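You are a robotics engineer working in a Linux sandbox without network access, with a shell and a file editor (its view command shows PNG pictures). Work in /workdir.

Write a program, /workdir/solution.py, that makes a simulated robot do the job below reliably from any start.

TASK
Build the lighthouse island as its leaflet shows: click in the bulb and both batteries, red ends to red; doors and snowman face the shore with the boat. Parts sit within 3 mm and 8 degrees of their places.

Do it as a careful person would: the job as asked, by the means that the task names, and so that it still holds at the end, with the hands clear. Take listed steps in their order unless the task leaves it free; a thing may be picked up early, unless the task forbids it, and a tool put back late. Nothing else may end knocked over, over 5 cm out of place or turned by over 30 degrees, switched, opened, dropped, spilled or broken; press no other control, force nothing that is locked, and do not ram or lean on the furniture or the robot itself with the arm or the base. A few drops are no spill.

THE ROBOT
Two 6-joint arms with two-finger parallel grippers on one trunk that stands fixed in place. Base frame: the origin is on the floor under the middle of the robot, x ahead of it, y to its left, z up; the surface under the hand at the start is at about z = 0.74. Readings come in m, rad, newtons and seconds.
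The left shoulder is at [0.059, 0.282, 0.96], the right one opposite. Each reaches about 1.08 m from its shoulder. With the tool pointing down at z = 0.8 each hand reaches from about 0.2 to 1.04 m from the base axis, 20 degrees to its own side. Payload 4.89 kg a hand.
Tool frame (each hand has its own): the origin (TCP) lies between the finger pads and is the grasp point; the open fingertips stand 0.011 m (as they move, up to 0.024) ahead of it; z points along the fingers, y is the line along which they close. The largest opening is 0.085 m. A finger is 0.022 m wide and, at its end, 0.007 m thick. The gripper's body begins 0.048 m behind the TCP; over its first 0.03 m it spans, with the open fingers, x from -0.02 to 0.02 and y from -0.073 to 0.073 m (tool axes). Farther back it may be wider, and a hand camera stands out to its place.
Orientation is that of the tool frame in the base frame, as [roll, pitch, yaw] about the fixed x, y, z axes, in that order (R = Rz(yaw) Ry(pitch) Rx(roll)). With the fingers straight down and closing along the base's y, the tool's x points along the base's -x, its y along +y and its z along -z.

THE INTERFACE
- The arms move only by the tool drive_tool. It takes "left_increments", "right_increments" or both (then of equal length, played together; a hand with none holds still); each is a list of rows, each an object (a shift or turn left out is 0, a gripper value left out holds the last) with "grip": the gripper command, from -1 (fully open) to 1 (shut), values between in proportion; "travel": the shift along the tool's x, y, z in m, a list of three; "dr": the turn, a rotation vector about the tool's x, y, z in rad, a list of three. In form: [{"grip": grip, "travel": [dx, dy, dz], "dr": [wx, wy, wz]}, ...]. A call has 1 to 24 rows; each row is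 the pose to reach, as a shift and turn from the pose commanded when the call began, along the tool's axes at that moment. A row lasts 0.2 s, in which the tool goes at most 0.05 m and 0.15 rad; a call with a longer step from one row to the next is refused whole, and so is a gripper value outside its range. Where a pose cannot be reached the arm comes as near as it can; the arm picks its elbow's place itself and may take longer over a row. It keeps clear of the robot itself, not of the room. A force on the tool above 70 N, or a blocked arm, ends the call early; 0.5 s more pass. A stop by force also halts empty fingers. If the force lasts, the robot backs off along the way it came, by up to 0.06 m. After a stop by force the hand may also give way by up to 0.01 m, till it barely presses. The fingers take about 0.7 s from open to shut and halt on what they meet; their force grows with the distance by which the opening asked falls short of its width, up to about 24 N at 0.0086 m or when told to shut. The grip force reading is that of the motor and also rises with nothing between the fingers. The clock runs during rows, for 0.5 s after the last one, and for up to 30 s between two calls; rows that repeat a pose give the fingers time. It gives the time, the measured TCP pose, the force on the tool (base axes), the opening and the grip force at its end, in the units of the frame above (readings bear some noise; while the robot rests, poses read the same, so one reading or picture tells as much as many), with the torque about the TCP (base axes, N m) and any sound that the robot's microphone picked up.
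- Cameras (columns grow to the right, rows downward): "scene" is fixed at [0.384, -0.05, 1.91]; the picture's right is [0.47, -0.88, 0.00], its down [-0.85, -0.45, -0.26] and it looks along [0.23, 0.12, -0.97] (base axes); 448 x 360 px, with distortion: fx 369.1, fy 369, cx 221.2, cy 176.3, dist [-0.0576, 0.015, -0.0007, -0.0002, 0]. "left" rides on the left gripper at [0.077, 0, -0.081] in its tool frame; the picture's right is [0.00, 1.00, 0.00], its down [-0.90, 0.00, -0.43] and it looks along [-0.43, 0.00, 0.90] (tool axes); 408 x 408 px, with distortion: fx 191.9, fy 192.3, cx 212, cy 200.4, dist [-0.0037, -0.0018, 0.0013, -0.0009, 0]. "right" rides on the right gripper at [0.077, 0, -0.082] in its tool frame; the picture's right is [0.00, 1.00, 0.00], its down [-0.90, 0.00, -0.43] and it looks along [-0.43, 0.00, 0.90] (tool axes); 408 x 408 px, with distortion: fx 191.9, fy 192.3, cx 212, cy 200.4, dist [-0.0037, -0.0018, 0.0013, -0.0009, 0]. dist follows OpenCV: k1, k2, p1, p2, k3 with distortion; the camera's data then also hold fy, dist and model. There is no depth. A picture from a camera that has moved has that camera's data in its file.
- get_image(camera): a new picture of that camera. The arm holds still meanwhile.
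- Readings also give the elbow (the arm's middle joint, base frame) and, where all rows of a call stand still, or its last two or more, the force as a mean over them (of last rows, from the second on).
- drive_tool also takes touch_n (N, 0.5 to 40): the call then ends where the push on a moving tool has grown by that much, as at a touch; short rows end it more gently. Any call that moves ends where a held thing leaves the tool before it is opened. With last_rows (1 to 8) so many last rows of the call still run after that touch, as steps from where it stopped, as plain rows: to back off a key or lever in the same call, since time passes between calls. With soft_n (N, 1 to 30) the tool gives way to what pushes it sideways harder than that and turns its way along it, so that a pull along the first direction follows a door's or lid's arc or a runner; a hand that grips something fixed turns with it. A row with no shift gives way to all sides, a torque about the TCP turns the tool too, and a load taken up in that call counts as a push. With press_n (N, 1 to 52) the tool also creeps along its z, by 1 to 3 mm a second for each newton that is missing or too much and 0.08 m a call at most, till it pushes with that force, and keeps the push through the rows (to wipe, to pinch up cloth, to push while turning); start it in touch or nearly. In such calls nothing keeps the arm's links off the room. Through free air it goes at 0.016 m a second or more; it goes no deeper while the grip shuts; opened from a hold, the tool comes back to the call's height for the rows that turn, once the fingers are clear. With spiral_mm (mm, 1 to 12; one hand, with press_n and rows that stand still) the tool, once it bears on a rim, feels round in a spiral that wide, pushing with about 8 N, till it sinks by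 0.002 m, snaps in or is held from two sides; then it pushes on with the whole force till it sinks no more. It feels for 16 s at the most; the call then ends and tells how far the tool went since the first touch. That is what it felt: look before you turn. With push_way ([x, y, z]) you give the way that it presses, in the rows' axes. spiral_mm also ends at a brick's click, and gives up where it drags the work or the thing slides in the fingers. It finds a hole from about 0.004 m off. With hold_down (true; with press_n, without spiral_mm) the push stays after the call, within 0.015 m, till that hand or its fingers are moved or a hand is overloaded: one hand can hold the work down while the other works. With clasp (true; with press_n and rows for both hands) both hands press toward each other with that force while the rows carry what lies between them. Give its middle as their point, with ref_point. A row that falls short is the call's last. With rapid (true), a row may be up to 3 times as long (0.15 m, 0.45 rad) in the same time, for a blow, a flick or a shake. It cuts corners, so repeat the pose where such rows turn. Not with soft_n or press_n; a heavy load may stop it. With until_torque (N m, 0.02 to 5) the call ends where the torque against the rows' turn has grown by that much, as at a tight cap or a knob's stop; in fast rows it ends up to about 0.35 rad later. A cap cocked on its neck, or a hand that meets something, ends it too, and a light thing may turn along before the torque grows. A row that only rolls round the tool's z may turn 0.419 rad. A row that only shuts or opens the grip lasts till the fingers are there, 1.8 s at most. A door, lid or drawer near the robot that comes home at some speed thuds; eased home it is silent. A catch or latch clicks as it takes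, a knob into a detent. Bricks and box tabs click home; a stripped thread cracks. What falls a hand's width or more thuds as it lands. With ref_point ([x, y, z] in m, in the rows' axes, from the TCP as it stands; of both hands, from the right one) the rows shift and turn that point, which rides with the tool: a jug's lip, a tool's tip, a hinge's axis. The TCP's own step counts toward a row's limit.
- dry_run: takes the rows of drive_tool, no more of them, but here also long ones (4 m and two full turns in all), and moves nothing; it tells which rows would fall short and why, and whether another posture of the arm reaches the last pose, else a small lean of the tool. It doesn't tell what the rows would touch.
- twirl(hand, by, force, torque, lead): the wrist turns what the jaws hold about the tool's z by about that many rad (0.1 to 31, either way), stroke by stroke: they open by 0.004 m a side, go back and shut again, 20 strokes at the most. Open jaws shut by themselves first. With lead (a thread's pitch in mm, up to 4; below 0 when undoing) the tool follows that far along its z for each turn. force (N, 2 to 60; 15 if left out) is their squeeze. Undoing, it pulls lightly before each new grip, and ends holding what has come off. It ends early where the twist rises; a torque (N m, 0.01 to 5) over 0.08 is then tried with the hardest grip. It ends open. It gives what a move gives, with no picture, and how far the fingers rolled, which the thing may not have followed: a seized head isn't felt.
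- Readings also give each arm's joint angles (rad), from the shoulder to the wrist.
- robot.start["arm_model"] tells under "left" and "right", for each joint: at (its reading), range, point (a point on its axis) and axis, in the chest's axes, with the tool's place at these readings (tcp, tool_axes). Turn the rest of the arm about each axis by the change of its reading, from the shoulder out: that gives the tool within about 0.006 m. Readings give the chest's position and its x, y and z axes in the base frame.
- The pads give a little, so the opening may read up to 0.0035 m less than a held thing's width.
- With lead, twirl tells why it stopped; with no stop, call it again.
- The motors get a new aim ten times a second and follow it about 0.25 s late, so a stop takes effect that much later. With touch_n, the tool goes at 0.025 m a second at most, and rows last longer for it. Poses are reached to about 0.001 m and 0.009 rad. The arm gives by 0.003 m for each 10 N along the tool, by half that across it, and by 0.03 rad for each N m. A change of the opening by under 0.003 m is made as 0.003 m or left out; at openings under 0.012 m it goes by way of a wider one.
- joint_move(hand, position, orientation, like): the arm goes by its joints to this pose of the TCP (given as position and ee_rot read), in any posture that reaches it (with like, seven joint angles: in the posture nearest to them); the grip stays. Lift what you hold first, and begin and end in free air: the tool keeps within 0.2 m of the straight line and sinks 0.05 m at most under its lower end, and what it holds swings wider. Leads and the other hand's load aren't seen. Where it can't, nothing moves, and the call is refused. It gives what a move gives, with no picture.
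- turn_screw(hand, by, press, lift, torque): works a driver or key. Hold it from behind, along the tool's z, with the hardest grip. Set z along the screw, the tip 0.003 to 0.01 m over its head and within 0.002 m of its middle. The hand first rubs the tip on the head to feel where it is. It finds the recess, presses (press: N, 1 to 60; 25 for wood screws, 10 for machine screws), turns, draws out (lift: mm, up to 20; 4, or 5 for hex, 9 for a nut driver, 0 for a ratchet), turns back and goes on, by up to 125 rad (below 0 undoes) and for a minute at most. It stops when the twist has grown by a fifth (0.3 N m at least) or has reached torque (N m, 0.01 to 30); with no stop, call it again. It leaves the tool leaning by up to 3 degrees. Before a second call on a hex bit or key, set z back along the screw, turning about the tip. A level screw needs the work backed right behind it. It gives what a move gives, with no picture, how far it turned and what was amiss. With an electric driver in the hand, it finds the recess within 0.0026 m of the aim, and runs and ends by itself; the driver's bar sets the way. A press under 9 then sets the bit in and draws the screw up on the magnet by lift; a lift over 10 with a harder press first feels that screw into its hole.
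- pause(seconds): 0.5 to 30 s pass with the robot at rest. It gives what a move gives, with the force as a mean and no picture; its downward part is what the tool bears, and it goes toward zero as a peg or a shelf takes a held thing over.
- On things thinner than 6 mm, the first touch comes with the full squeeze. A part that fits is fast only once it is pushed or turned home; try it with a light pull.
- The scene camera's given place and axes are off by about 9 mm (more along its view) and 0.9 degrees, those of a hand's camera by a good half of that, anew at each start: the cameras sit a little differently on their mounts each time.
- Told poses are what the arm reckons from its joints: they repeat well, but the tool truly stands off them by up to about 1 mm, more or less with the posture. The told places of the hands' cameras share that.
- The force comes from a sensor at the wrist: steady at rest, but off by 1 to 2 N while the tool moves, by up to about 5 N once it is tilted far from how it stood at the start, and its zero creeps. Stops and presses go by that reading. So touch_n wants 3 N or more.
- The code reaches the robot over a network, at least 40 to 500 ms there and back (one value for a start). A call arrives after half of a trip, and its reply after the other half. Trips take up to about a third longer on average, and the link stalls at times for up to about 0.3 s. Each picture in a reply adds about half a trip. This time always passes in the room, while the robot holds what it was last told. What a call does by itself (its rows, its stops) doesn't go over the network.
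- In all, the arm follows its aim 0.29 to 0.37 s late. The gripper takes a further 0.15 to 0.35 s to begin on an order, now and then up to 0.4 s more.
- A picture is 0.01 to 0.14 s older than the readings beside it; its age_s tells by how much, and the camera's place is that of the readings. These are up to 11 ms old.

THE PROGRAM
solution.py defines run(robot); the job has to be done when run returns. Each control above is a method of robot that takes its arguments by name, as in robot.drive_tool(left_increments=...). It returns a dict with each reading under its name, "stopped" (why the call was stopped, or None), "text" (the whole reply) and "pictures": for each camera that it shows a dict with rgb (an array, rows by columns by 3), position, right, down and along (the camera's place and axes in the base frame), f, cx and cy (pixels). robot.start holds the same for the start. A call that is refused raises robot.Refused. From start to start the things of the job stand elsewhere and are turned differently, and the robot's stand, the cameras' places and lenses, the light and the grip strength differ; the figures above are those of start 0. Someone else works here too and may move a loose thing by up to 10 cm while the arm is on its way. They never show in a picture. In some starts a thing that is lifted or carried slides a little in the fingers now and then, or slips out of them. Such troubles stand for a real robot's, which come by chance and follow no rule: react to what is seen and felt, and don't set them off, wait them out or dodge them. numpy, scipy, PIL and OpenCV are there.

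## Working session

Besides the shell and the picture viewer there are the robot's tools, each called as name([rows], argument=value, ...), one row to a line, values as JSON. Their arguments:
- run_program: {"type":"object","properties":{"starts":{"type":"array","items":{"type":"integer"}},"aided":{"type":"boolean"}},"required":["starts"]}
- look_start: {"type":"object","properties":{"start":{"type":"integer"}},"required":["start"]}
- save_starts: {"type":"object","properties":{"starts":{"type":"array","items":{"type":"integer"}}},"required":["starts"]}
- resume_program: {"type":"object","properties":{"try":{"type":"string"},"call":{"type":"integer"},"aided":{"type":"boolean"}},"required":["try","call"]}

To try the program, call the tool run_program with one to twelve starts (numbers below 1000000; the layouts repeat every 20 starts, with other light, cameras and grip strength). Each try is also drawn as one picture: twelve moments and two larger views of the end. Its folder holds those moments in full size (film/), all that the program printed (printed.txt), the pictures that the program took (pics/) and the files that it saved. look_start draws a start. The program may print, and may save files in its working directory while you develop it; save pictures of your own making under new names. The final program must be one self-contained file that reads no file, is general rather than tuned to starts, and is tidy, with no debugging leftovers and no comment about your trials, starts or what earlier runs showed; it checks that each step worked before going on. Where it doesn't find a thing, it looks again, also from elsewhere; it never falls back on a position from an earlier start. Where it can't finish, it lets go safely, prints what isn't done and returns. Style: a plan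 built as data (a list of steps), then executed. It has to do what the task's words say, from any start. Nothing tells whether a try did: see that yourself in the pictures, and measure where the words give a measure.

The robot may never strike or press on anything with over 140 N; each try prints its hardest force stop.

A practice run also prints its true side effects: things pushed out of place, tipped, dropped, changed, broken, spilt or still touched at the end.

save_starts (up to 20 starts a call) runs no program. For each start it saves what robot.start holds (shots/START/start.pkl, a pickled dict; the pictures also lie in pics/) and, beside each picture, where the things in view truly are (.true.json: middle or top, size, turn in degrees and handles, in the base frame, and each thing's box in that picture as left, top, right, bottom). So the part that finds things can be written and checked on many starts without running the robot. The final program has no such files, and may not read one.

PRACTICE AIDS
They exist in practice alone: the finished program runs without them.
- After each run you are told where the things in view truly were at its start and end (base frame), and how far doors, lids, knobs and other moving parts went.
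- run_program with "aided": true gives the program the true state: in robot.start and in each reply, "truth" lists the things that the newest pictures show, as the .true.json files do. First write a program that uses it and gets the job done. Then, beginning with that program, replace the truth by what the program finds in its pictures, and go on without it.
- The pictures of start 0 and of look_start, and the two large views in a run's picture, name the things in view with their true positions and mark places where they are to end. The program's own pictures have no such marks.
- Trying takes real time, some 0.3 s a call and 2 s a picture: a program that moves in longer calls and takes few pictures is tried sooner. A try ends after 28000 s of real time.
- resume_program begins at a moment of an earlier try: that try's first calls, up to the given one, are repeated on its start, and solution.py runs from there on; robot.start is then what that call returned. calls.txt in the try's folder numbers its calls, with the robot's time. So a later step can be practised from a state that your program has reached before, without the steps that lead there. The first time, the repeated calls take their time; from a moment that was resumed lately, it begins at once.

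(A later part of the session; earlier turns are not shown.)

```bash
cd /workdir && cat src/c_view.py src/d_find.py
```

```text
# ---------------------------------------------------------------- pictures

# Brightness, red to green and blue to green, as logarithms relative to the table's: middles and spreads.
COLOURS = {
    "table": ((-0.1, 0.0, 0.0), (0.4, 0.035, 0.03)),
    "glass": ((0.1, 0.0, -0.02), (0.3, 0.04, 0.03)),
    "white": ((0.2, 0.15, -0.09), (0.3, 0.045, 0.035)),
    "dark": ((-0.8, 0.14, -0.07), (0.35, 0.05, 0.04)),
    "sand": ((-0.15, 0.26, -0.33), (0.3, 0.05, 0.06)),
    "brown": ((-0.6, 0.39, -0.37), (0.3, 0.07, 0.09)),
    "red": ((-0.5, 0.85, -0.08), (0.45, 0.25, 0.08)),
    "green": ((-0.65, -0.35, -0.33), (0.4, 0.13, 0.1)),
    "yellow": ((-0.25, 0.33, -0.78), (0.3, 0.07, 0.2)),
    "mint": ((-0.1, -0.11, -0.08), (0.4, 0.045, 0.03)),
    "navy": ((-0.8, 0.05, 0.05), (0.3, 0.08, 0.06)),
    "blue": ((-0.75, -0.22, 0.08), (0.3, 0.08, 0.04)),
}
CHANNEL = {name: k for k, name in enumerate(COLOURS)}
Outline = namedtuple("Outline", "points pixels normals weight telling shade")


class View:
    """One picture of a hand camera, with the camera's true place."""

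    def __init__(self, picture, mount, opening, tint=None):
        self.rgb = picture["rgb"].astype(np.float32)
        self.size = np.array(self.rgb.shape[1::-1])
        self.focal = np.array([picture["f"], picture.get("fy", picture["f"])])
        self.centre = np.array([picture["cx"], picture["cy"]])
        self.distortion = np.array(picture.get("dist", np.zeros(5)), float)
        axes = np.array([picture["right"], picture["down"], picture["along"]]).T
        self.told = frame(picture["position"], Rotation.from_matrix(axes).as_matrix())
        self.tool = self.told @ inverse(LENS)
        self.opening = opening
        self.mount(mount)
        self.tint = self.table_tint() if tint is None else tint

    def mount(self, offset):
        self.pose = self.told @ offset
        self.eye = self.pose[:3, 3]
        gripper = gripper_mesh(round(self.opening / MM))
        self.free = np.pad(np.ones(self.size[::-1] - 6, bool), 3)
        self.ignore(gripper, self.tool, gripper.colours)

    def ignore(self, mesh, pose, colours):
        """Leaves out the pixels on those faces of the mesh that have one of the colours."""
        covered = np.zeros(self.free.shape, np.uint8)
        for face in self.pixels(apply(pose, mesh.points))[mesh.faces[np.isin(mesh.colours, colours)]]:
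            cv2.fillConvexPoly(covered, np.round(face).astype(np.int32), 1)
        self.free &= cv2.dilate(covered, np.ones((5, 5))) == 0

    def table_tint(self):
        ground = np.mgrid[-0.2:0.2:0.005, -0.2:0.2:0.005, 0:1].reshape(3, -1).T + (*self.eye[:2], TABLE)
        logs = np.log(self.rgb[self.cells(self.pixels(ground[self.sees(ground)]))] + 8)
        return np.median(logs[logs[:, 2] - logs[:, 0] > 0.5 * np.percentile(logs[:, 2] - logs[:, 0], 90)], axis=0)

    @cached_property
    def tones(self):
        logs = np.log(cv2.GaussianBlur(self.rgb, (3, 3), 0.6) + 8) - self.tint
        return np.dstack([logs.mean(2), logs[..., 0] - logs[..., 1], logs[..., 2] - logs[..., 1]])

    @cached_property
    def shares(self):
        """For each pixel, how much it is of each colour."""
        like = np.dstack([np.exp(-0.5 * (((self.tones - middle) / spread) ** 2).sum(2))
                          for middle, spread in COLOURS.values()])
        return like / (like[..., CHANNEL["glass"] + 1:].sum(2) + like[..., :2].max(2) + 0.01)[..., None]

    @cached_property
    def plain(self):
        """Which pixels have the table's hue."""
        return np.abs(self.tones[..., 1:]).max(2) < 0.09

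    @cached_property
    def ridges(self):
        """Thin bright (up to 1) and dark (down to -1) lines on things of the table's hue."""
        light = self.tones[..., 0].astype(np.float32)
        plain = cv2.erode((self.plain & self.free).astype(np.uint8), np.ones((3, 3)))
        return np.clip((light - cv2.GaussianBlur(light, (0, 0), 1.8)) / 0.025, -1, 1) * plain

    @cached_property
    def slopes(self):
        """The products of the colours' slopes across and down, evened out between faint and strong edges."""
        soft = cv2.GaussianBlur(self.rgb, (0, 0), 0.8)
        across, down = (cv2.Sobel(soft, cv2.CV_32F, *order) / 8 for order in ((1, 0), (0, 1)))
        products = np.dstack([(across * across).mean(2), 2 * (across * down).mean(2), (down * down).mean(2)])
        return products / (cv2.dilate(products[..., 0] + products[..., 2], np.ones((5, 5))) + 4)[..., None]

    def pixels(self, points):
        q = (points - self.eye) @ self.pose[:3, :3]
        x, y = (np.clip(q[..., k] / np.maximum(q[..., 2], MM), -2.5, 2.5) for k in (0, 1))
        k1, k2, p1, p2, k3 = self.distortion
        r = x * x + y * y
        gain = 1 + r * (k1 + r * (k2 + r * k3))
        return np.stack([x * gain + 2 * p1 * x * y + p2 * (r + 2 * x * x),
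                         y * gain + 2 * p2 * x * y + p1 * (r + 2 * y * y)], -1) * self.focal + self.centre

    def rays(self, pixels):
        flat = (np.asarray(pixels, float) - self.centre) / self.focal
        true = cv2.undistortPoints(flat.reshape(-1, 1, 2), np.eye(3), self.distortion)[:, 0]
        return unit(np.c_[true, np.ones(len(true))] @ self.pose[:3, :3].T)

    def on_level(self, pixels, z):
        rays = self.rays(pixels)
        return self.eye + rays * (z - self.eye[2]) / np.minimum(rays[:, 2:], -0.01)

    def cells(self, pixels):
        u, v = np.moveaxis(np.clip(np.round(pixels), 0, self.size - 1).astype(int), -1, 0)
        return v, u

    def sample(self, pixels):
        pixels = pixels.astype(np.float32)
        return cv2.remap(self.rgb, pixels[..., 0], pixels[..., 1], cv2.INTER_CUBIC, borderMode=cv2.BORDER_REPLICATE)

    def sees(self, points, covers=()):
        seen = self.free[self.cells(self.pixels(points))]
        for mesh, pose in covers:
            seen[seen] = ~mesh.hides(pose, self.eye, points[seen])
        return seen

    def outline(self, mesh, pose, covers=(), spacing=2.5):
        """Points on what shows of the mesh's edges or hoops."""
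        if len(mesh.hoops):
            points, shade = mesh.hoops[:, :3], mesh.hoops[:, 3]
            way = self.pixels(apply(pose, points + 0.01 * np.cross(UP, points))) - self.pixels(apply(pose, points))
            weight = telling = np.ones(len(points))
        else:
            first, second = mesh.facing(apply(inverse(pose), self.eye))[mesh.sides.T]
            shown = np.flatnonzero((first != second) | (mesh.sharp & first))
            start, end = self.pixels(apply(pose, mesh.points))[mesh.edges[shown].T]
            length = np.linalg.norm(end - start, axis=1)
            count = np.where(length < 0.5, 0, np.maximum(1, np.round(length / spacing))).astype(int)
            edge = np.repeat(np.arange(len(shown)), count)
            share = ((np.arange(len(edge)) - (np.cumsum(count) - count)[edge] + 0.5) / count[edge])[:, None]
            a, b = mesh.points[mesh.edges[shown[edge]].T]
            points, way, shade = a + share * (b - a), (end - start)[edge], np.zeros(len(edge))
            weight = length[edge] / count[edge] / spacing
            telling = np.where((first != second)[shown[edge]] & self.rim(mesh, pose, points, way), 1, 0.3)
        seen = self.sees(apply(pose, points), [(mesh, pose), *covers])
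        return Outline(points[seen], self.pixels(apply(pose, points[seen])), unit(way)[seen, ::-1] * (1, -1),
                       weight[seen], telling[seen], shade[seen])

    def rim(self, mesh, pose, points, ways):
        """Which points of an outline have the background on one side."""
        if not len(points):
            return np.zeros(0, bool)
        beside = self.pixels(apply(pose, points)) + np.array([1, -1])[:, None, None] * unit(ways)[:, ::-1] * (1, -1)
        depths = mesh.cast(apply(inverse(pose), self.eye), self.rays(beside.reshape(-1, 2)) @ pose[:3, :3])[0]
        return np.isinf(depths).reshape(2, -1).any(0)

    def snap(self, outline, reach):
        """The offset to the likeliest edge or line along each normal, and its contrast."""
        steps = np.arange(-reach - 2, reach + 2.01, 0.5)
        line = outline.pixels[:, None] + steps[:, None] * outline.normals[:, None]
        along = (outline.normals[:, ::-1] * (1, -1))[:, None]
        profile = sum(self.sample(line + k * along) for k in (-1, 0, 1)) / 3
        slope = np.linalg.norm(profile[:, 4:-2] - profile[:, 2:-4], axis=2) / np.sqrt(3)
        ridge = (2 * profile[:, 3:-3] - profile[:, 6:] - profile[:, :-6]).mean(2)
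        signal = np.where(outline.shade[:, None], np.maximum(ridge * outline.shade[:, None], 0), slope)
        before, here, after, steps = signal[:, :-2], signal[:, 1:-1], signal[:, 2:], steps[4:-4]
        merit = np.where((here >= before) & (here > after), np.sqrt(here) * np.exp(-1.4 * (steps / reach) ** 2), 0)
        best = np.arange(len(line)), merit.argmax(1)
        bend = np.minimum(before[best] - 2 * here[best] + after[best], -1e-6)
        found = merit[best] > 0
        return found * (steps[best[1]] + 0.25 * (before[best] - after[best]) / bend), found * here[best]

    def agreement(self, outline):
        if not len(outline.points):
            return 0.0
        offset, contrast = self.snap(outline, 2.5)
        weight = outline.weight * outline.telling
        return weight @ (np.exp(-(offset / 0.9) ** 2) * np.clip((contrast - 1.5) / 4, 0, 1)) / (weight.sum() + 2)

    def traced(self, mesh, pose):
        """The outline moved onto the picture's edges; a thing that keeps its place in the hand keeps them."""
        outline = self.outline(mesh, pose)
        if not len(outline.points):
            return outline
        offset, contrast = self.snap(outline, 2.5)
        return outline._replace(pixels=outline.pixels + offset[:, None] * outline.normals,
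                                weight=outline.weight * np.clip((contrast - 1.5) / 4, 0, 1))


def fit_edges(sights, spread, reaches):
    """Finds the numbers x, each about zero with its spread, that lay meshes on the edges in pictures.

    A sight is (view, mesh, covers, place), where place(x) gives the mesh's pose."""
    spread = np.asarray(spread, float)
    basis = np.diag(spread)[spread > 0]
    x = np.zeros(len(basis))
    for reach in reaches:
        misses, slopes, weights = [], [], []
        for view, mesh, covers, place in sights:
            outline = view.outline(mesh, place(x @ basis), covers)
            if len(outline.points):
                offset, contrast = view.snap(outline, reach)
                nudged = np.array([apply(place(x @ basis + 0.01 * b), outline.points) for b in basis])
                slopes.append(((view.pixels(nudged) - outline.pixels) * outline.normals).sum(2).T / 0.01)
                misses.append(offset)
                weights.append(outline.weight * np.clip((contrast - 2.5) / 8, 0, 1))
        if not misses:
            break
        miss, slope, weight = np.concatenate(misses), np.concatenate(slopes), np.concatenate(weights)
        step = np.zeros(len(x))
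        for scale in (1, 0.5, 0.3, 0.3, 0.3):
            trust = weight / (1 + ((slope @ step - miss) / (scale * reach)) ** 2) ** 2
            step = np.linalg.solve(slope.T @ (slope * trust[:, None]) + np.eye(len(x)), slope.T @ (trust * miss) - x)
        x += step
    return x @ basis


def refine(mesh, pose, views, spread, covers=(), reaches=(4, 3, 2, 1.5), pivot=None):
    """The pose fitted to the pictures; it shifts and turns along the pivot's axes."""
    pivot = frame(pose[:3, 3]) if pivot is None else pivot
    rest = inverse(pivot) @ pose

    def place(x):
        return pivot @ twist(x) @ rest

    return place(fit_edges([(view, mesh, covers, place) for view in views], spread, reaches))


def support(view, mesh, pose, covers=()):
    """How well the mesh's silhouette lies on edges of the picture, from 0 to 1."""
    return view.agreement(view.outline(mesh, pose, covers))


def firm_support(view, mesh, pose, covers=()):
    """The lesser support of the edges that run along the mesh and across it; a shift either way shows in it."""
    outline = view.outline(mesh, pose, covers)
    along = unit(view.pixels(apply(pose, outline.points + (MM, 0, 0))) - outline.pixels)
    across = abs((along * outline.normals).sum(1)) > 0.5
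    return min(view.agreement(outline._replace(weight=outline.weight * chosen)) for chosen in (across, ~across))


def edge_match(view, outline, poses):
    """For each pose, how well the outline's points then lie on edges that run their way."""
    cells = view.cells(view.pixels(outline.points @ poses[:, :3, :3].transpose(0, 2, 1) + poses[:, None, :3, 3]))
    x, y = outline.normals.T
    edge = (view.slopes[cells] * np.c_[x * x, x * y, y * y]).sum(2)
    weight = outline.weight * outline.telling
    return (np.where(outline.shade, view.ridges[cells] * outline.shade, edge) * view.free[cells]) @ weight / (
        weight.sum() + 2)


def locate(view, mesh, pose, pivot, ranges, covers=(), tries=3):
    """The likeliest poses, refined, within ranges of shift and turn along the pivot's axes."""
    ranges, rest = np.array(ranges, float), inverse(pivot) @ pose
    pitch = max(gap(view.pose, pose) / view.focal[0], ranges[:3].max() / 12)
    size = np.linalg.norm(apply(rest, mesh.points), axis=1).max()
    counts = np.ceil(ranges / np.repeat((pitch, 2 * pitch / size), 3)).astype(int)
    steps = [np.linspace(-r, r, 2 * count + 1) for r, count in zip(ranges, counts)]
    shifts = np.array([frame(shift) for shift in product(*steps[:3])])
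    found = []
    for turn in product(*steps[3:]):
        turned = twist((0, 0, 0, *turn)) @ rest
        poses = pivot @ shifts @ turned
        scores = edge_match(view, view.outline(mesh, pivot @ turned, covers, 4), poses)
        found += [(scores[k], poses[k]) for k in np.argsort(-scores)[:20]]
    best = []
    for _, pose in sorted(found, key=lambda f: -f[0]):
        if len(best) < tries and all(abs(untwist(inverse(other) @ pose) * np.repeat((1, size), 3)).max() > 2.5 * pitch
                                     for other in best):
            best.append(pose)
    return [refine(mesh, pose, [view], ranges / 2, covers, (2.5, 2, 1.5), pivot) for pose in best]
# ---------------------------------------------------------------- finding things

@dataclass(eq=False)
class Thing:
    """Something seen lying at a spot: a frame under it, which is level unless the thing leans on something.

    It is `trusted` once it is known to be what it seems, and `faced` once its front is known."""
    kind: Kind
    rest: Rest
    spot: np.ndarray
    score: float
    trusted: bool = False
    faced: bool = False

    @property
    def askew(self):
        return self.spot[2, 2] < 0.9999

    @property
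    def merit(self):
        """Its score, less what it takes to believe that it leans."""
        return self.score - 0.06 * self.askew - 0.05 * angle_between(self.spot[:3, 2], UP)

    def spans(self, places):
        """Which places lie within its bounds, seen from above."""
        points = apply(self.rest.pose, self.kind.mesh.points)[:, :2]
        local = apply(inverse(self.spot), places)[:, :2]
        return ((local > points.min(0) - 2 * MM) & (local < points.max(0) + 2 * MM)).all(1)

    def overlaps(self, other):
        return self.spans(other.spot[None, :3, 3])[0] or other.spans(self.spot[None, :3, 3])[0]

    @property
    def pose(self):
        return self.spot @ self.rest.pose

    @property
    def body(self):
        return self.kind.mesh, self.pose


class Stencil:
    """A grid of points on and round a mesh as a view has it, with the colours due there."""

    def __init__(self, view, kind, pose, n=14):
        mesh = kind.mesh
        corners = view.pixels(apply(pose, mesh.points))
        low, high = corners.min(0), corners.max(0)
        pitch = np.sqrt((high - low + 1).prod()) / n
        across, down = (np.arange(a - 2.5 * pitch, b + 2.5 * pitch, pitch) for a, b in zip(low, high))
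        rays = view.rays(np.dstack(np.meshgrid(across, down)).reshape(-1, 2))
        depth, face = mesh.cast(apply(inverse(pose), view.eye), rays @ pose[:3, :3])
        hit = np.isfinite(depth)
        near = cv2.dilate(hit.reshape(len(down), -1).astype(np.uint8), np.ones((5, 5))).ravel() > 0
        depth[~hit] = np.linalg.norm(apply(pose, mesh.middle) - view.eye)
        self.view, self.inside = view, hit[near]
        self.points = (view.eye + rays * depth[:, None])[near]
        self.channels = np.array([CHANNEL[c] for c in np.where(hit, mesh.colours[face], kind.colour)[near]], int)

    def match(self, points):
        """About 1 where the points have the colours due and the surroundings have not."""
        rows, columns = self.view.cells(self.view.pixels(points))
        share = self.view.shares[rows, columns, self.channels]
        worth = np.where(self.inside, (share - 0.2) / 0.8, -share) * self.view.free[rows, columns]
        return worth.sum(-1) / max(self.inside.sum(), 1)


@lru_cache(maxsize=16)
def seeds(view, colour, smallest=0.9):
    """The middles of the picture's patches of a colour, the widest first."""
    patch = (cv2.GaussianBlur(view.shares[..., CHANNEL[colour]], (3, 3), 0) > 0.4) & view.free
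    depth = cv2.GaussianBlur(cv2.distanceTransform(patch.astype(np.uint8), cv2.DIST_L2, 5), (3, 3), 0)
    rows, columns = np.nonzero((depth >= cv2.dilate(depth, np.ones((7, 7)))) & (depth > smallest))
    labels, found = cv2.connectedComponents(patch.astype(np.uint8))[1], []
    for cell in sorted(zip(rows, columns), key=lambda c: -depth[c]):
        if all(labels[cell] != labels[other] or np.hypot(*np.subtract(cell, other)) > 2 * depth[other] + 3
               for other in found):
            found.append(cell)
    return [cell[::-1] for cell in found]


def settle(views, kind, rest, spot, span, turn):
    """The spot shifted by up to `span` and turned by up to `turn` till the colours agree best."""
    stencils = [Stencil(view, kind, spot @ rest.pose) for view in views]
    trials = np.array(list(product((0, -1, 1), (0, -1, 1), (0, -1, 1) if turn else (0,))))
    best, step = np.zeros(3), np.array([span, span, turn]) / 2
    for _ in range(5):
        moves = best + trials * step
        spots = np.array([frame(spot[:3, 3] + (x, y, 0), yaw=yaw_of(spot) + yaw) for x, y, yaw in moves])
        changes = spots @ inverse(spot)
        scores = sum(s.match(s.points @ changes[:, :3, :3].transpose(0, 2, 1) + changes[:, None, :3, 3])
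                     for s in stencils) / len(stencils)
        best, step = moves[scores.argmax()], step * 0.55
    return scores.max(), spots[scores.argmax()]


def hoop_match(view, mesh, pose, shifts):
    points = apply(pose, mesh.hoops[:, :3]) + shifts[:, None]
    return (view.ridges[view.cells(view.pixels(points))] * mesh.hoops[:, 3]).mean(1)


def rate(view, kind, pose, covers=()):
    """How surely the picture shows the kind in this pose, from 0 to 1. Sand on sand shows by its edges alone."""
    if len(kind.mesh.hoops):
        looks = 2.5 * hoop_match(view, kind.mesh, pose, np.zeros((1, 3)))[0]
    elif kind.colour == ISLAND.colour and apply(pose, kind.mesh.points)[:, 2].min() > SAND - 3 * MM:
        looks = 0.6
    else:
        stencil = Stencil(view, kind, pose)
        looks = max(stencil.match(stencil.points), 0.25)
    return np.sqrt(np.clip(looks, 0, 1)) * support(view, kind.mesh, pose, covers)


def sharpen(views, thing, covers=(), reaches=(4, 3, 2, 1.5), tilt=0.0):
    """The thing fitted to the edges in the pictures, and rated by the best two; it may rise and tip if given a tilt."""
    kind, rest = thing.kind, thing.rest
    spread = (0.01, 0.01, 0.03 * tilt, tilt, tilt, 0.3 * bool(rest.turns))
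    pose = refine(kind.mesh, thing.pose, views, spread, covers, reaches, thing.spot)
    score = np.mean(sorted(rate(view, kind, pose, covers) for view in views)[-2:])
    return replace(thing, spot=pose @ inverse(rest.pose), score=rest.credit * score)


def search(views, kind, rest, place, span, yaws):
    """The best colour match for a kind near a place."""
    turn = (yaws[1] - yaws[0]) / 2 if len(yaws) > 1 else 0
    return max((settle(views, kind, rest, frame(place, yaw=yaw), span, turn) for yaw in yaws), key=lambda m: m[0])


def yaws_of(rest, step):
    return np.arange(0, 360 / rest.turns - 1, step) * DEG if rest.turns else np.zeros(1)


def guesses(view, kind, rest, level, wanted):
    """Things of the kind that the picture may show at a level; `wanted` picks among places."""
    points = apply(rest.pose, kind.mesh.points)
    if len(kind.mesh.hoops):
        busy = cv2.blur(np.abs(view.ridges), (15, 15))
        pixels = np.argwhere(busy > 0.1 + np.median(busy[view.free]))[::2, ::-1]
        places = view.on_level(np.r_[pixels, [view.centre]], level + points[:, 2].max() / 2)
        places[:, 2] = level
        places = places[wanted(places)]
        for yaw in yaws_of(rest, 15) if len(places) else ():
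            scores = hoop_match(view, kind.mesh, frame(yaw=yaw) @ rest.pose, places)
            if scores.max() > 0.15:
                yield Thing(kind, rest, frame(places[scores.argmax()], yaw=yaw), scores.max())
        return
    height = 0.6 * points[kind.mesh.faces[kind.mesh.colours == kind.colour], 2].max()
    for pixel in seeds(view, kind.colour):
        place = view.on_level([pixel], level + height) - height * UP
        if wanted(place)[0]:
            span = np.linalg.norm(points[:, :2], axis=1).max()
            score, spot = search([view], kind, rest, place[0], span, yaws_of(rest, 45 if rest.turns < 4 else 26))
            if score > 0.25:
                yield Thing(kind, rest, spot, score)


def tumble(things, rated, spread, scales, chance):
    """The best thing that comes of shifting and tipping the best ones at random, less and less."""
    pivot = frame(apply(things[0].rest.pose, things[0].kind.mesh.middle))
    best = [rated(thing) for thing in things]
    for scale, keep, tries in scales:
        best = sorted(best, key=lambda t: -t.merit)[:keep]
        best += [rated(replace(thing, spot=thing.spot @ pivot @ twist(step) @ inverse(pivot)))
                 for thing in best for step in scale * chance.normal(0, spread, (tries, 6))]
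    return max(best, key=lambda t: t.merit)


def find_askew(views, kind, rest, middle, covers):
    """The kind near a point, tipped any way from its rest: first by its colours, if it has any, then by its edges."""
    def by_colours(thing):
        stencils = [Stencil(view, kind, thing.pose, 12) for view in views]
        return replace(thing, score=np.mean([stencil.match(stencil.points) for stencil in stencils]))

    def by_edges(thing):
        return sharpen(views, thing, covers, (7, 5, 3.5, 2.5, 1.5), 0.2)

    chance, pivot = np.random.default_rng(0), frame(apply(rest.pose, kind.mesh.middle))
    things = [Thing(kind, rest, frame(middle, yaw=yaw) @ inverse(pivot), 0) for yaw in yaws_of(rest, 20)]
    if not len(kind.mesh.hoops):
        things = [tumble(things, by_colours, [0.007] * 3 + [0.3] * 3, [(0.85 ** k, 4, 7) for k in range(14)], chance)]
    return tumble(things, by_edges, [0.001] * 3 + [0.25] * 3, [(1, 1, 8), (1, 2, 3), (0.6, 1, 4)], chance)


def identify(views, sighting, covers):
    """What pictures from several sides show at a sighting: the kind in any rest, lying level or else askew."""
    def near(places):
        return np.linalg.norm((places - sighting.spot[:3, 3])[:, :2], axis=1) < 0.04

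    kind = sighting.kind
    for view, (mesh, pose) in product(views, covers):
        view.ignore(mesh, pose, [] if mesh is ISLAND.mesh else kind.mesh.colours)
    level = [thing for view, rest, height in product(views, kind.rests, (TABLE, SAND))
             for thing in sorted(guesses(view, kind, rest, height, near), key=lambda t: -t.score)[:2]]
    best = max((sharpen(views, thing, covers, (5, 4, 3, 2, 1.5)) for thing in [sighting, *level]), key=lambda t: t.merit)
    identify.found = [best]  # dev
    for rest in kind.rests:
        if best.score < 0.6 * best.rest.credit:
            askew = find_askew(views, kind, rest, apply(best.pose, kind.mesh.middle), covers)
            identify.found.append(askew)  # dev
            best = max(best, askew, key=lambda t: t.merit)
    return best


def front_scores(view, kind, pose, turns, covers=()):
    """For each turn of the part about its axis: how clearly its front shows, and how squarely it faces the eye."""
    r, z, bearing, beside = np.array(kind.front.marks).T
    angles = turns[:, None, None] + (bearing + np.array([[0], [-1], [1]]) * beside) * DEG
    points = apply(pose, np.stack([r * np.sin(angles), -r * np.cos(angles), z + 0 * angles], -1) * MM)
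    pixels = view.pixels(points).reshape(len(turns), -1, 2).astype(np.float32)
    tone = cv2.remap(view.tones[..., kind.front.tone].astype(np.float32), pixels, None, cv2.INTER_LINEAR)
    tone = tone.reshape(angles.shape)
    clarity = np.clip((tone[:, :1] - tone[:, 1:]) / kind.front.contrast, -1, 1.5).mean((1, 2))
    eye = apply(inverse(pose), view.eye)
    square = np.cos(turns - np.arctan2(eye[0], -eye[1])) * (angle_between(eye, UP) > 22 * DEG)
    return clarity, square * view.sees(points.reshape(-1, 3), covers).reshape(len(turns), -1).all(1)


def find_front(view, kind, pose, covers=()):
    """The turn at which the picture best shows the part's front, how clearly, and which turns are in plain view."""
    clarity, square = front_scores(view, kind, pose, DEGREES, covers)
    clarity = np.where((square > 0.55) & kind.alike, np.maximum(clarity, 0), 0)
    best = DEGREES[clarity.argmax()]
    weight = np.maximum(clarity - clarity.max() / 2, 0) * (abs(wrap(DEGREES - best)) < 20 * DEG)
    turn = wrap(best + weight @ wrap(DEGREES - best) / max(weight.sum(), 1e-9))
    trace("front", kind.name, clarity.max(), turn / DEG, square[clarity.argmax()])  # dev
    return turn, clarity.max(), square > 0.8


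def is_bare(view, place, covers):
    """Whether the picture shows nothing but table round the place. Seen at a low angle, the table may glare."""
    points = np.mgrid[-0.04:0.041:0.005, -0.04:0.041:0.005, 0:1].reshape(3, -1).T + (*place[:2], TABLE)
    cells = view.cells(view.pixels(points[view.sees(points, covers)]))
    bare = view.plain[cells] | (view.tones[cells][:, 0] > 0) & (angle_between(view.eye - place, UP) > 50 * DEG)
    trace("bare", len(bare), bare.mean() if len(bare) else 0)  # dev
    return len(bare) > 30 and bare.mean() > 0.9


def find_leaflet(views):
    """Where the leaflet's foot and lower corners part its paper from the table: score and pose."""
    def sheet(x, y):
        return x, y, 0.005 + 1.555 * x

    pairs = [(sheet(0.008, y), (-0.016, y, 0)) for y in np.linspace(-0.19, 0.19, 8)]
    pairs += [(sheet(x, 0.202 * s), sheet(x, 0.228 * s)) for x in (0.008, 0.018, 0.028) for s in (1, -1)]
    places = np.mgrid[0.6:1.15:0.008, -0.4:0.4:0.008, 0:1].reshape(3, -1).T + TABLE * UP
    found = []
    for yaw in np.arange(-24, 25, 2) * DEG:
        points = apply(frame(yaw=yaw), pairs) + places[:, None, None]
        scores = 0
        for view in views:
            cells = view.cells(view.pixels(points))
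            plain = view.plain[cells]
            scores += (view.free[cells].all(2) & plain[..., 1] & ~plain[..., 0]).mean(1) / len(views)
        found.append((scores.max(), frame(places[scores.argmax()], yaw=yaw)))
    score, pose = max(found, key=lambda f: f[0])
    return score, refine(LEAFLET, pose, views, (0.008, 0.008, 0, 0, 0, 0.03), reaches=(6, 4, 3, 2))


def find_island(views, places, yaws):
    """The island in several pictures, searched round the given places."""
    rest = ISLAND.rests[0]
    _, spot = max((search(views, ISLAND, rest, place, 0.14, yaws) for place in places), key=lambda m: m[0])
    return settle(views, ISLAND, rest, spot, 0.02, 6 * DEG)[1]


def calibrate(views, island):
    """How the camera that took these pictures of the island sits on its mount, and the island's pose."""
    def placer(view):
        return lambda x: view.pose @ inverse(view.told @ mount @ twist(x[:6])) @ island @ twist(x[6:])

    def misses(x):
        return np.r_[np.concatenate([(view.pixels(apply(placer(view)(x * spread), marks)) - pixels).ravel()
                                     for view, pixels in zip(views, seen)]), x]

    mount = inverse(views[0].told) @ views[0].pose
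    spread = np.array([0.005] * 3 + [0.012] * 3 + [0.01, 0.01, 0, 0, 0, 0.05])
    marks = np.c_[octagon(0.13, 0.07, 0.03), np.full(8, 0.022)]
    seen = []
    for view in views:
        pose = settle([view], ISLAND, ISLAND.rests[0], island, 0.02, 5 * DEG)[1]
        pose = refine(ISLAND.mesh, pose, [view], (0.01, 0.01, 0.01, 0.02, 0.02, 0.05), reaches=(7, 5, 4, 3, 2))
        seen.append(view.pixels(apply(pose, marks)))
    x = least_squares(misses, np.zeros(12), loss="soft_l1").x * spread
    for reaches in ((3, 2, 1.5, 1.5), ()):
        mount, island = mount @ twist(x[:6]), island @ twist(x[6:])
        for view in views:
            view.mount(mount)
        x = fit_edges([(view, ISLAND.mesh, (), placer(view)) for view in views], spread, reaches)
    return mount, island
```

```bash
cd /workdir && cat src/e_arm.py src/f_bench.py
```

```text
# ---------------------------------------------------------------- room to move

SHOULDER, OTHER_ARM = np.array([0.06, 0.42, 0.96]), np.array([0.06, -0.35, 0.98])
UPPER_ARM, FOREARM, SIDESTEP, WRIST, HAND = 0.425, 0.392, 0.134, 0.1, 0.242


def tool_pose(place, yaw, lean=0.0):
    """The tool with its closing line level. At yaw 0 its camera is behind it and it leans ahead."""
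    c, s = np.cos(lean), np.sin(lean)
    return frame(place, yaw=yaw) @ frame(axes=[[-c, 0, s], [0, 1, 0], [-s, 0, -c]])


def lean_of(tool):
    return np.arctan2(-tool[..., 2, 0], -tool[..., 2, 2])


def levelled(tool):
    """The tool turned about its pads till its closing line is level."""
    pads = frame((0, 0, 0.018))
    return tool_pose((tool @ pads)[:3, 3], yaw_of(tool), lean_of(tool)) @ inverse(pads)


def is_level(tool):
    """Whether the fingers point sideways."""
    return abs(lean_of(tool)) > 70 * DEG


def postures(side, tools):
    """For each tool pose: the arm's strain (infinite out of reach), its last joint, and points in its links."""
    mirror = np.array([1, side, 1])
    x, z, place = (tools[:, :3, k] * mirror for k in (0, 2, 3))
    wrist = place - HAND * z - SHOULDER
    flat = np.maximum(np.hypot(wrist[:, 0], wrist[:, 1]), SIDESTEP)
    heading = np.arctan2(wrist[:, 1], wrist[:, 0]) + np.arcsin(SIDESTEP / flat)
    out = np.c_[np.cos(heading), np.sin(heading), 0 * heading]
    across = np.cross(UP, out)
    link = unit(np.cross(z, across))
    knuckle = wrist - WRIST * link
    r, h = (knuckle * out).sum(1), knuckle[:, 2]
    elbow = np.arccos(np.clip((r * r + h * h - UPPER_ARM ** 2 - FOREARM ** 2) / (2 * UPPER_ARM * FOREARM), -1, 1))
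    slope = np.arctan2(r, h) - np.arctan2(FOREARM * np.sin(elbow), UPPER_ARM + FOREARM * np.cos(elbow)) + elbow
    bend = slope + np.arctan2(link[:, 2], (link * out).sum(1))
    roll = np.arctan2((np.cross(link, x) * z).sum(1), -(link * x).sum(1))
    forearm = knuckle + SIDESTEP * across
    back = -np.sin(slope)[:, None] * out - np.cos(slope)[:, None] * UP
    links = SHOULDER + np.stack([wrist + 0.04 * z, wrist, wrist - 0.02 * z, knuckle, (knuckle + forearm) / 2, forearm,
                                 forearm + 0.07 * back, forearm + 0.14 * back], 1)
    slack = np.array([elbow - 0.22, 2.76 - elbow, 2.97 - abs(roll), bend + 1, 4.6 - bend, 10 * (r - 0.12),
                      0.9 - abs((z * across).sum(1)), 4 * (np.linalg.norm(links - OTHER_ARM, axis=2).min(1) - 0.27)])
    return np.where(slack.min(0) > 0, (np.maximum(1 - slack / 0.35, 0) ** 2).sum(0), np.inf), roll, links * mirror


class Relief:
    """The heights of what stands on the table, as maps grown sideways by several margins.

    It is `complete` if it has all the parts, and `inner` gives the corners of an area well off the table's edges.
    Other people's things may stand beside the work area, so a bank is taken to rise there."""
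    CELL, CORNER, SHAPE = 2 * MM, np.array([0.1, -0.9]), np.array([700, 900])
    MARGINS = (0, 4, 8, 14)
    LINK = 56

    def __init__(self, bodies, complete, inner):
        self.complete, self.inner = complete, inner
        outside = abs(self.CORNER[1] + self.CELL * np.arange(self.SHAPE[1])) - WORK_HALF_WIDTH
        heights = np.tile(np.where(outside > 0, TABLE + outside, 0).astype(np.float32), (self.SHAPE[0], 1))
        for mesh, pose in bodies:
            points = apply(pose, mesh.coat)
            np.maximum.at(heights, self.cells(points), points[:, 2].astype(np.float32))
        self.maps = {m: cv2.dilate(heights, cv2.getStructuringElement(cv2.MORPH_ELLIPSE, (m + 1, m + 1)))
                     for m in (*self.MARGINS, self.LINK)}

    def cells(self, points):
        return tuple(np.clip(np.round((points[..., k] - self.CORNER[k]) / self.CELL).astype(int), 0, self.SHAPE[k] - 1)
                     for k in (0, 1))

    def depths(self, points, margins):
        """For each margin, how far the points lie under the grown things."""
        cells = self.cells(points)
        return [self.maps[m][cells] - points[..., 2] for m in margins]

    def room(self, places):
        """How far each place is from the nearest thing."""
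        bare = (self.maps[0] == 0).astype(np.uint8)
        return cv2.distanceTransform(bare, cv2.DIST_L2, 5)[self.cells(places)] * self.CELL

    def outside(self, places):
        """How far each place is out of the inner area."""
        return np.linalg.norm(places[:, :2] - np.clip(places[:, :2], *self.inner), axis=1)

    def blocks(self, eye, target):
        line = np.linspace(eye, target + 0.03 * unit(eye - target), 80)
        return (self.depths(line, [4])[0] > 0).any()


def spread_out(tools, cloud):
    return cloud @ tools[:, :3, :3].transpose(0, 2, 1) + tools[:, None, :3, 3]


# ---------------------------------------------------------------- a hand

class Trouble(Exception):
    """A step did not go as it should; the job looks again and tries anew. `place` is where things may have changed."""

    def __init__(self, what, place=None):
        super().__init__(what)
        self.place = place


class Missing(Trouble):
    """Something is not to be found, though it has been looked for everywhere."""


@dataclass
class Load:
    """A thing in the fingers: how it lay, the opening on it, its pose in the tool frame and its edges in the camera."""
    thing: Thing
    width: float
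    pose: np.ndarray
    outline: Outline


class Hand:
    """An arm. `tool` is its measured pose, in the frame of its pictures, and `aim` the pose last commanded."""
    ROW, LOADED_ROW, TURN = 0.046, 0.03, 0.14
    CRUISE, LOW = TABLE + 0.088, TABLE + 0.03

    def __init__(self, robot, name):
        self.robot, self.name, self.side = robot, name, 1 if name == "left" else -1
        self.read_offset, self.mount, self.load, self.clicked = np.zeros(3), np.eye(4), None, False
        self.tried = []
        self.read(robot.start)
        self.aim = self.tool
        self.tint = View(robot.start["pictures"][name], self.mount, self.opening).tint

    def read(self, reply):
        axes = Rotation.from_euler("xyz", reply[self.name + "_ee_rot"]).as_matrix()
        self.tool = frame(reply[self.name + "_position"] + self.read_offset, axes)
        self.opening = reply[self.name + "_width"]
        self.force = np.array(reply[self.name + "_ft_force"])  # dev
        self.stopped = reply["stopped"]
        self.clicked |= "snap" in reply["text"]

    def look(self):
        picture = self.robot.get_image(camera=self.name)["pictures"][self.name]
        view = View(picture, self.mount, self.opening, self.tint)
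        change = 0.3 * (view.tool - self.tool)[:3, 3]
        self.read_offset = self.read_offset + change
        self.tool, self.aim = shifted(self.tool, change), shifted(self.aim, change)
        return view

    def cloud(self, opening=None):
        """Points all over the hand and what it holds."""
        points = hand_cloud(round((self.opening if opening is None else opening) / MM))
        return np.r_[points, apply(self.load.pose, self.load.thing.kind.mesh.cloud)] if self.load else points

    def costs(self, tools, relief, cloud, lift=0.0):
        """How awkward each pose is; infinite where something is in the way, or it or the way up is out of reach."""
        _, first, same = np.unique(np.round(tools, 4).reshape(-1, 16) + 0.0, axis=0,
                                   return_index=True, return_inverse=True)
        strain, _, links = postures(self.side, tools[first])
        strain[(relief.depths(links, [relief.LINK])[0] > -relief.LINK * MM).any(1)] = np.inf
        strain[links[:, :, 2].min(1) < TABLE + 0.07] = np.inf
        able = np.flatnonzero(np.isfinite(strain))
        points = spread_out(tools[first[able]], cloud)
        depths = relief.depths(points, relief.MARGINS)
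        crowd = np.array([(depth > -margin * MM / 2).sum(1) for margin, depth in zip(relief.MARGINS, depths)])
        strain[able] += np.where((crowd[0] > 0) | (points[:, :, 2].min(1, initial=2) < TABLE), np.inf,
                                 np.log1p(crowd[1:]).T @ (0.8, 0.4, 0.2))
        raised = tools[first[able]]
        raised[:, 2, 3] += np.maximum(depths[1].max(1, initial=-1) + 0.012, lift)
        strain[able] += postures(self.side, raised)[0]
        return strain[same.ravel()]

    def path(self, start, goal, relief, cloud):
        """Legs up, over everything and down to the goal, or None.

        Where all things are known, a load is led round them and kept low, so that it cannot fall far."""
        turn, share = wrap(yaw_of(goal) - yaw_of(start)), np.linspace(0, 1, 41)
        way, ends = (goal - start)[:3, 3], np.zeros(len(share))
        far, low = np.linalg.norm(way[:2]), bool(self.load) and relief.complete
        places, leans = start[:3, 3] + np.outer(share, way), np.linspace(lean_of(start), lean_of(goal), len(share))
        if low:
            floor, slope = self.LOW, max(1.1 * far, 0.1)
            ends[[0, -1]] = places[[0, -1], 2] - places[:, 2].min()
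            places[:, 2] = places[:, 2].min()
        else:
            floor = np.minimum(self.CRUISE, TABLE + 0.025 + far * np.minimum(share, 1 - share))
            slope = max(1.5 * far, 0.15)
        for margin, turn in product((14, 4), (turn, turn - np.copysign(2 * np.pi, turn))):
            found = []
            for bow in (0, 0.12, -0.12, 0.25, -0.25):
                bowed = places + np.outer(bow * np.sin(np.pi * share), np.cross(UP, way))
                tools = np.array(list(map(tool_pose, bowed, yaw_of(start) + share * turn, leans)))
                points, links = spread_out(tools, cloud), postures(self.side, tools)[2]
                need = np.max([ends, floor - points[:, :, 2].min(1), relief.depths(points, [margin])[0].max(1) + 0.012,
                               relief.depths(links, [relief.LINK])[0].max(1) + 0.065], axis=0)
                lift = (need - slope * abs(share[:, None] - share)).max(1)
                tools[:, 2, 3] += lift
                strain, roll, _ = postures(self.side, tools)
                if np.isfinite(strain[1:]).all() and abs(np.diff(roll)).max() < 1:
                    found.append((low * np.mean(lift + 2 * relief.outside(bowed)) + 0.03 * abs(bow), tools))
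            if found:
                tools = min(found, key=lambda f: f[0])[1]
                return [[start, tools[0]], list(tools), [tools[-1], goal]]
        return None

    def rows(self, poses):
        """Poses a row apart along a leg, with a soft start and end."""
        steps = [untwist(inverse(a) @ b) for a, b in zip(poses, poses[1:])]
        stride = self.LOADED_ROW if self.load else self.ROW
        times = np.cumsum([0] + [max(np.linalg.norm(s[:3]) / stride, np.linalg.norm(s[3:]) / self.TURN, 1e-6)
                                 for s in steps])
        count = int(np.ceil(times[-1]))
        rows = []
        for t in (np.arange(count) + 0.5) / count * times[-1] if times[-1] > 0.3 else ():
            k = np.searchsorted(times, t) - 1
            rows.append(poses[k] @ twist(steps[k] * (t - times[k]) / (times[k + 1] - times[k])))
        return rows + [poses[-1]] * int(times[-1] > 0.005)

    def drive(self, rows, opening=None, since=0, **options):
        """Plays the rows, with the opening from row `since` on; tells whether they ran to their end."""
        grip = {} if opening is None else {"grip": float(np.clip(1 - 2 * opening / 0.0856, -1, 1))}
        for first in range(0, len(rows), 24):
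            steps = [untwist(inverse(self.aim) @ pose) for pose in rows[first:first + 24]]
            increments = [dict(travel=s[:3].tolist(), dr=s[3:].tolist(), **(grip if k >= since else {}))
                          for k, s in enumerate(steps, first)]
            try:
                self.read(self.robot.drive_tool(**{self.name + "_increments": increments}, **options))
            except self.robot.Refused as refusal:
                raise Trouble(f"the {self.name} arm refused a move: {refusal}") from None
            self.aim = self.tool if self.stopped else rows[first + len(steps) - 1]
            if self.load and self.opening < self.load.width - min(4 * MM, self.load.width / 2):
                name, self.load = self.load.thing.kind.name, None
                self.withdraw()
                raise Trouble(f"the {name} slipped out of the fingers", self.tool[:3, 3])
            if self.stopped:
                return False
        return True

    def arrive(self, rows, opening=None, since=0, **options):
        """Plays the rows in free air. An arm that lags gets time, and what it is then still off is made up."""
        goal = rows[-1]
        for attempt in range(3):
            if not self.drive(rows, opening, since, **options):
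                raise Trouble(f"the {self.name} hand was stopped on its way: {self.stopped}", self.tool[:3, 3])
            miss = untwist(inverse(goal) @ self.tool)
            if abs(miss[:3]).max() < 1.6 * MM and abs(miss[3:]).max() < DEG:
                self.aim = goal @ twist(0.2 * miss)
                return
            trace("lag", attempt, miss[:3] / MM, miss[3:] / DEG)  # dev
            self.aim = self.tool if attempt else goal
            rows = self.rows([self.aim, goal]) + [goal]
        if gap(self.tool, goal) > 0.01:
            raise Trouble(f"the {self.name} hand does not get where it should")

    def line(self, *goals):
        """Rows straight from pose to pose."""
        return [row for leg in zip((self.aim, *goals), goals) for row in self.rows(leg)] or [goals[-1]]

    def lower(self, goal, gently):
        """Slowly straight down till it touches or is at the goal."""
        force, stride = (4, 1.1 * MM) if gently else (6, 2 * MM)
        drop = (self.aim - goal)[2, 3]
        heights = np.linspace(drop, 0, 2 + int(abs(drop) / stride))[1:]
        self.drive([shifted(goal, height * UP) for height in heights], touch_n=force)
        on_line = shifted(goal, (self.tool - goal)[2, 3] * UP)
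        if self.stopped and gap(self.tool, on_line) < 1.5 * MM:
            self.aim = on_line

    def withdraw(self):
        """Straight up, clear of what has left the fingers."""
        self.drive(self.line(shifted(self.aim, 0.055 * UP)))

    def set_opening(self, opening):
        self.drive([self.aim], opening)

    def let_go(self, wider):
        self.load = None
        self.set_opening(min(self.opening + wider, OPEN))

    def travel(self, goal, relief, opening=None, **options):
        """To the goal over everything, by way of an easy posture if need be; it ends at rest."""
        before, after = self.cloud(), self.cloud(opening)
        legs = self.path(self.aim, goal, relief, np.r_[before, after])
        if legs is None:
            easy = tool_pose((0.5, 0.2 * self.side, TABLE + 0.3), 0)
            first, second = self.path(self.aim, easy, relief, before), self.path(easy, goal, relief, after)
            if first is None or second is None:
                raise Trouble(f"the {self.name} hand has no way there")
            legs = first + second
        rows = [self.rows(leg) for leg in legs]
        self.arrive(sum(rows, []) + [goal], opening, sum(map(len, rows[:-2])), **options)

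    def approach(self, goal, relief):
        """To a goal nearby, slowly and stopping at a touch: level and then down, if that way is clear."""
        level = max(goal[2, 3], self.aim[2, 3])
        start, end = (shifted(pose, (level - pose[2, 3]) * UP) for pose in (self.aim, goal))
        between = np.array([start @ twist(share * untwist(inverse(start) @ end)) for share in np.linspace(0, 1, 20)])
        if (relief.depths(spread_out(between, self.cloud()), [4])[0] > -7 * MM).any():
            self.travel(goal, relief, touch_n=7)
        else:
            self.arrive(self.line(start, end, goal) + [goal], touch_n=7)

    def turning(self, tools):
        """How far the wrist has to turn to each pose."""
        return abs(postures(self.side, tools)[1] - postures(self.side, self.tool[None])[1])

    def staleness(self, tools):
        """A cost for grasps like those tried before; after several tries it is infinite."""
        like = sum(np.exp(-(((tools - tried) * (2, 2, 2, 40)) ** 2).sum((1, 2))) for tried in self.tried)
        return np.where(like > 2.5, np.inf, 3 * like)

    def vantage(self, target, distance, relief, yaws=None, leans=(0, 12, -12, 24, 36)):
        """The handiest pose from which the camera has the target in its clear field, or None."""
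        yaws = np.arange(-165, 180, 15) * DEG if yaws is None else yaws
        aim = LENS[:3, 3] + distance * unit((-0.25, 0, 1))
        tools = np.array([tool_pose((0, 0, 0), yaw, lean * DEG) for yaw in yaws for lean in leans])
        tools[:, :3, 3] = target - tools[:, :3, :3] @ aim
        costs = self.costs(tools, relief, self.cloud(OPEN)) + 2 * abs(lean_of(tools) - leans[0] * DEG)
        costs += 0.4 * self.turning(tools)
        for k in np.argsort(costs)[:np.isfinite(costs).sum()]:
            if not relief.blocks(apply(tools[k], LENS[:3, 3]), target + 0.03 * UP):
                return tools[k]
        return None
# ---------------------------------------------------------------- what is where

def half_table(side):
    """Places from which pictures cover the left (1) or right (-1) half of the table."""
    return [(x, y * side) for y, xs in ((0.13, (0.46, 0.7, 0.95)), (0.39, (0.95, 0.7, 0.46))) for x in xs]


NEAR_RIM = [(0.3, 0.2), (0.3, -0.2)]


class Bench:
    """What is known of the table: island, leaflet, loose parts, the parts built in, and which to press or check."""
    FAINT, LIKELY, SURE, PLAIN = 0.16, 0.33, 0.5, 0.7

    def __init__(self):
        self.island = self.leaflet = None
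        self.inner = np.array([(0.43, -0.2), (0.75, 0.2)])
        self.loose = []
        self.hints = []
        self.mistaken = []
        self.shunned = []
        self.built = {}
        self.doubted = set()
        self.unclicked = None

    def undone(self):
        return [step for step in PLAN if step not in self.built or step in self.doubted]

    def doubt(self):
        """Asks for a check of each built part that has no other over it."""
        built = [step for step in PLAN if step in self.built]
        self.doubted |= {step for k, step in enumerate(built)
                         if all(np.linalg.norm((step.seat - later.seat)[:2, 3]) > 0.02 for later in built[k + 1:])}

    def buildings(self, without=None):
        return [(step.kind.mesh, self.island @ pose) for step, pose in self.built.items() if step is not without]

    def fixtures(self):
        bodies = [] if self.leaflet is None else [(LEAFLET, self.leaflet)]
        if self.island is not None:
            bodies += [(ISLAND.mesh, self.island), *self.buildings()]
        return bodies

    def bodies(self, without=None):
        return self.fixtures() + [thing.body for thing in self.loose if not (without and thing.overlaps(without))]

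    def relief(self, without=None):
        return Relief(self.bodies(without), sum(self.lacking(0).values()) <= 1, self.inner)

    def widen(self):
        """Takes the table to reach as far to the sides as parts lie on it."""
        sides = [thing.spot[1, 3] for thing in self.loose if thing.score > self.SURE]
        self.inner[:, 1] = max(min(sides + [-0.25]) + 0.05, -0.42), max(sides + [0.25]) - 0.05

    def lacking(self, score):
        """How many parts of each kind are neither built in nor seen so clearly."""
        needed = Counter(step.kind for step in PLAN if step not in self.built)
        return needed - Counter(thing.kind for thing in self.loose if thing.score > score)

    def forget(self, thing):
        self.loose = [other for other in self.loose if not other.overlaps(thing)]

    def loosen(self, step, pose):
        """A built part that has to be set in anew."""
        del self.built[step]
        rest = step.kind.upright
        self.add([Thing(step.kind, rest, pose @ inverse(rest.pose), self.SURE)])

    def refuted(self, thing):
        """Whether such a sighting has come to nothing twice."""
        return sum(other.kind is thing.kind and other.overlaps(thing) for other in self.mistaken) > 1

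    def add(self, things):
        """Of sightings at one place, the clearest stays."""
        kept = []
        for thing in sorted(self.loose + things, key=lambda t: -t.score - 0.2 * t.trusted):
            least = 0 if thing.trusted else self.PLAIN if self.refuted(thing) else self.LIKELY
            if thing.score > least and not any(map(thing.overlaps, kept)):
                kept.append(thing)
        self.loose = kept

    def notice(self, view, fallen=False, stray=None):
        """Drops what the picture shows to be gone, and adds the parts still needed, and the stray kind, that it shows.

        If parts may have fallen, the lacking ones are looked for in every way that they can lie, also on the island."""
        covers, found = self.fixtures(), []
        for thing in self.loose:
            points = apply(thing.pose, thing.kind.mesh.cloud[::5])
            if gap(thing.spot, view.pose) < 0.4 and view.sees(points).all() and view.sees(
                    points + MM * UP, self.bodies(thing)).mean() > 0.9:
                again = sharpen([view], thing, covers)
                if again.score < 0.2:
                    self.forget(thing)
                else:
                    found.append(again)
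        self.add(found)

        def wanted(places):
            free = (np.linalg.norm(places - view.eye, axis=1) < 0.5) & (abs(places[:, 1]) < WORK_HALF_WIDTH + 0.01)
            on_island = (abs(apply(inverse(self.island), places)[:, :2]) < (0.13, 0.07)).all(1)
            free &= on_island == (places[:, 2] > SAND - MM)
            for thing in self.loose:
                free &= ~thing.spans(places) | (thing.score < self.SURE)
            free[free] = view.sees(places[free] + 8 * MM * UP, covers)
            return free

        kinds = dict.fromkeys(step.kind for step in PLAN if step not in self.built or step.kind is stray)
        lost = [*self.lacking(self.SURE), stray] if fallen else []
        found = [sharpen([view], thing, covers) for kind in kinds
                 for rest, level in (product(kind.rests, (TABLE, SAND)) if kind in lost else [(kind.rests[0], TABLE)])
                 for thing in guesses(view, kind, rest, level, wanted)]
        self.add(found)
        self.hints = [thing for thing in found if thing.kind in lost and thing.score > self.FAINT]

    def nearest(self, kind):
        """The loose part of the kind that lies nearest to the island, or None."""
        return min((t for t in self.loose if t.kind is kind), key=lambda t: gap(t.spot, self.island), default=None)

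    def hint(self, kind):
        """The clearest faint sighting of the kind in the last picture that nothing accounts for, or None."""
        hints = [t for t in self.hints if t.kind is kind and not self.refuted(t) and not any(map(t.overlaps, self.loose))]
        return max(hints, key=lambda t: t.score, default=None)

    def free_spots(self, near):
        """Free places on the table within easy reach, well apart, the roomiest and nearest first."""
        (x0, y0), (x1, y1) = self.inner
        places = np.mgrid[x0:x1:0.02, y0:y1:0.02, 0:1].reshape(3, -1).T + TABLE * UP
        room = self.relief().room(places)
        merit = np.minimum(room, 0.12) - 0.15 * np.linalg.norm(places - near, axis=1) - 0.2 * abs(places[:, 0] - 0.52)
        spots = []
        for place in places[room > 0.06][np.argsort(-merit[room > 0.06])]:
            if all(gap(frame(place), spot) > 0.07 for spot in spots + self.shunned[-3:]):
                spots.append(frame(place))
        return spots


# ---------------------------------------------------------------- ways to take and set down

Route = namedtuple("Route", "cost hand thing grip grasp goal slack")
FINGER_HALF, SLACK, RELEASE = 11, 14 * MM, 7 * MM


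@lru_cache(maxsize=None)
def grasps(grip):
    """The tool poses of a grip, in the frame of the part's spot. Tips that a lean lifts far reach farther ahead."""
    tools = []
    for yaw, lean in product(grip.yaws, np.array(grip.leans) * DEG):
        x, y, z = grip.tips
        z -= grip.past * np.cos(lean)
        rise = max(0, grip.floor + FINGER_HALF * abs(np.sin(lean)) - z)
        if rise < 3.5 or not grip.final:
            ahead = grip.past * np.sin(lean) + (0 if rise < 3.5 else rise / np.tan(lean))
            place = apply(frame((x, y, z), yaw=yaw * DEG), (ahead, 0, rise))
            tips = tool_pose(place * MM, yaw * DEG, lean)
            tools.append(tips @ frame((0, 0, -tip_length(grip.width * MM))))
    return np.array(tools)


def jaw_cloud(grip, wider):
    return np.r_[hand_cloud(round(grip.width)), hand_cloud(round(min(grip.width * MM + wider, OPEN) / MM))]


def routes(hands, thing, grips, goals, relief):
    """The best way for each hand and grip to bring the thing into one of the goal poses."""
    for hand, grip in product(hands if len(goals) else (), grips):
        taking = thing.spot @ grasps(grip)
        roll, taking = abs(taking[:, 2, 1]), np.array(list(map(levelled, taking)))
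        wide, narrow = (hand.costs(taking, relief, jaw_cloud(grip, slack), 0.05) for slack in (SLACK, RELEASE))
        first = np.minimum(wide, narrow + 3) + 3 * abs(lean_of(taking)) + hand.staleness(taking)
        first += 0.2 * hand.turning(taking) + np.where(roll < 0.45, 15 * roll, np.inf)
        setting = np.array(goals)[:, None] @ inverse(thing.rest.pose) @ grasps(grip)
        goal, grasp = np.nonzero(np.isfinite(first) & (abs(setting[..., 2, 1]) < 0.02))
        if not len(goal):
            continue
        setting = setting[goal, grasp]
        costs = first[grasp] + hand.costs(setting, relief, jaw_cloud(grip, RELEASE), 0.04)
        costs += 0.3 * abs(postures(hand.side, setting)[1] - postures(hand.side, taking)[1][grasp])
        costs += 2 * max(0, -hand.side * thing.spot[1, 3]) + (0 if grip.final else 2 + 2 * lean_of(setting) ** 2)
        costs += np.linalg.norm((setting - thing.spot)[:, :2, 3], axis=1)
        best, k = costs.argmin(), grasp[costs.argmin()]
        if np.isfinite(costs[best]):
            slack = SLACK if wide[k] < narrow[k] + 3 else RELEASE
            yield Route(costs[best], hand, thing, grip, grasps(grip)[k], goals[goal[best]], slack)


def rightings(hands, thing, spots, relief):
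    """The ways to put a fallen thing down on one of the spots, as upright as can be."""
    spots = [spot @ frame(yaw=yaw) for spot in spots for yaw in DEGREES[::30]]
    turned = [replace(thing, spot=thing.spot @ frame(yaw=yaw)) for yaw in DEGREES[::360 if thing.rest.turns else 45]]
    for pose in thing.rest.onward:
        found = [route for each in turned for route in routes(hands, each, each.rest.grips, spots @ pose, relief)]
        if found:
            return found
    return []
```

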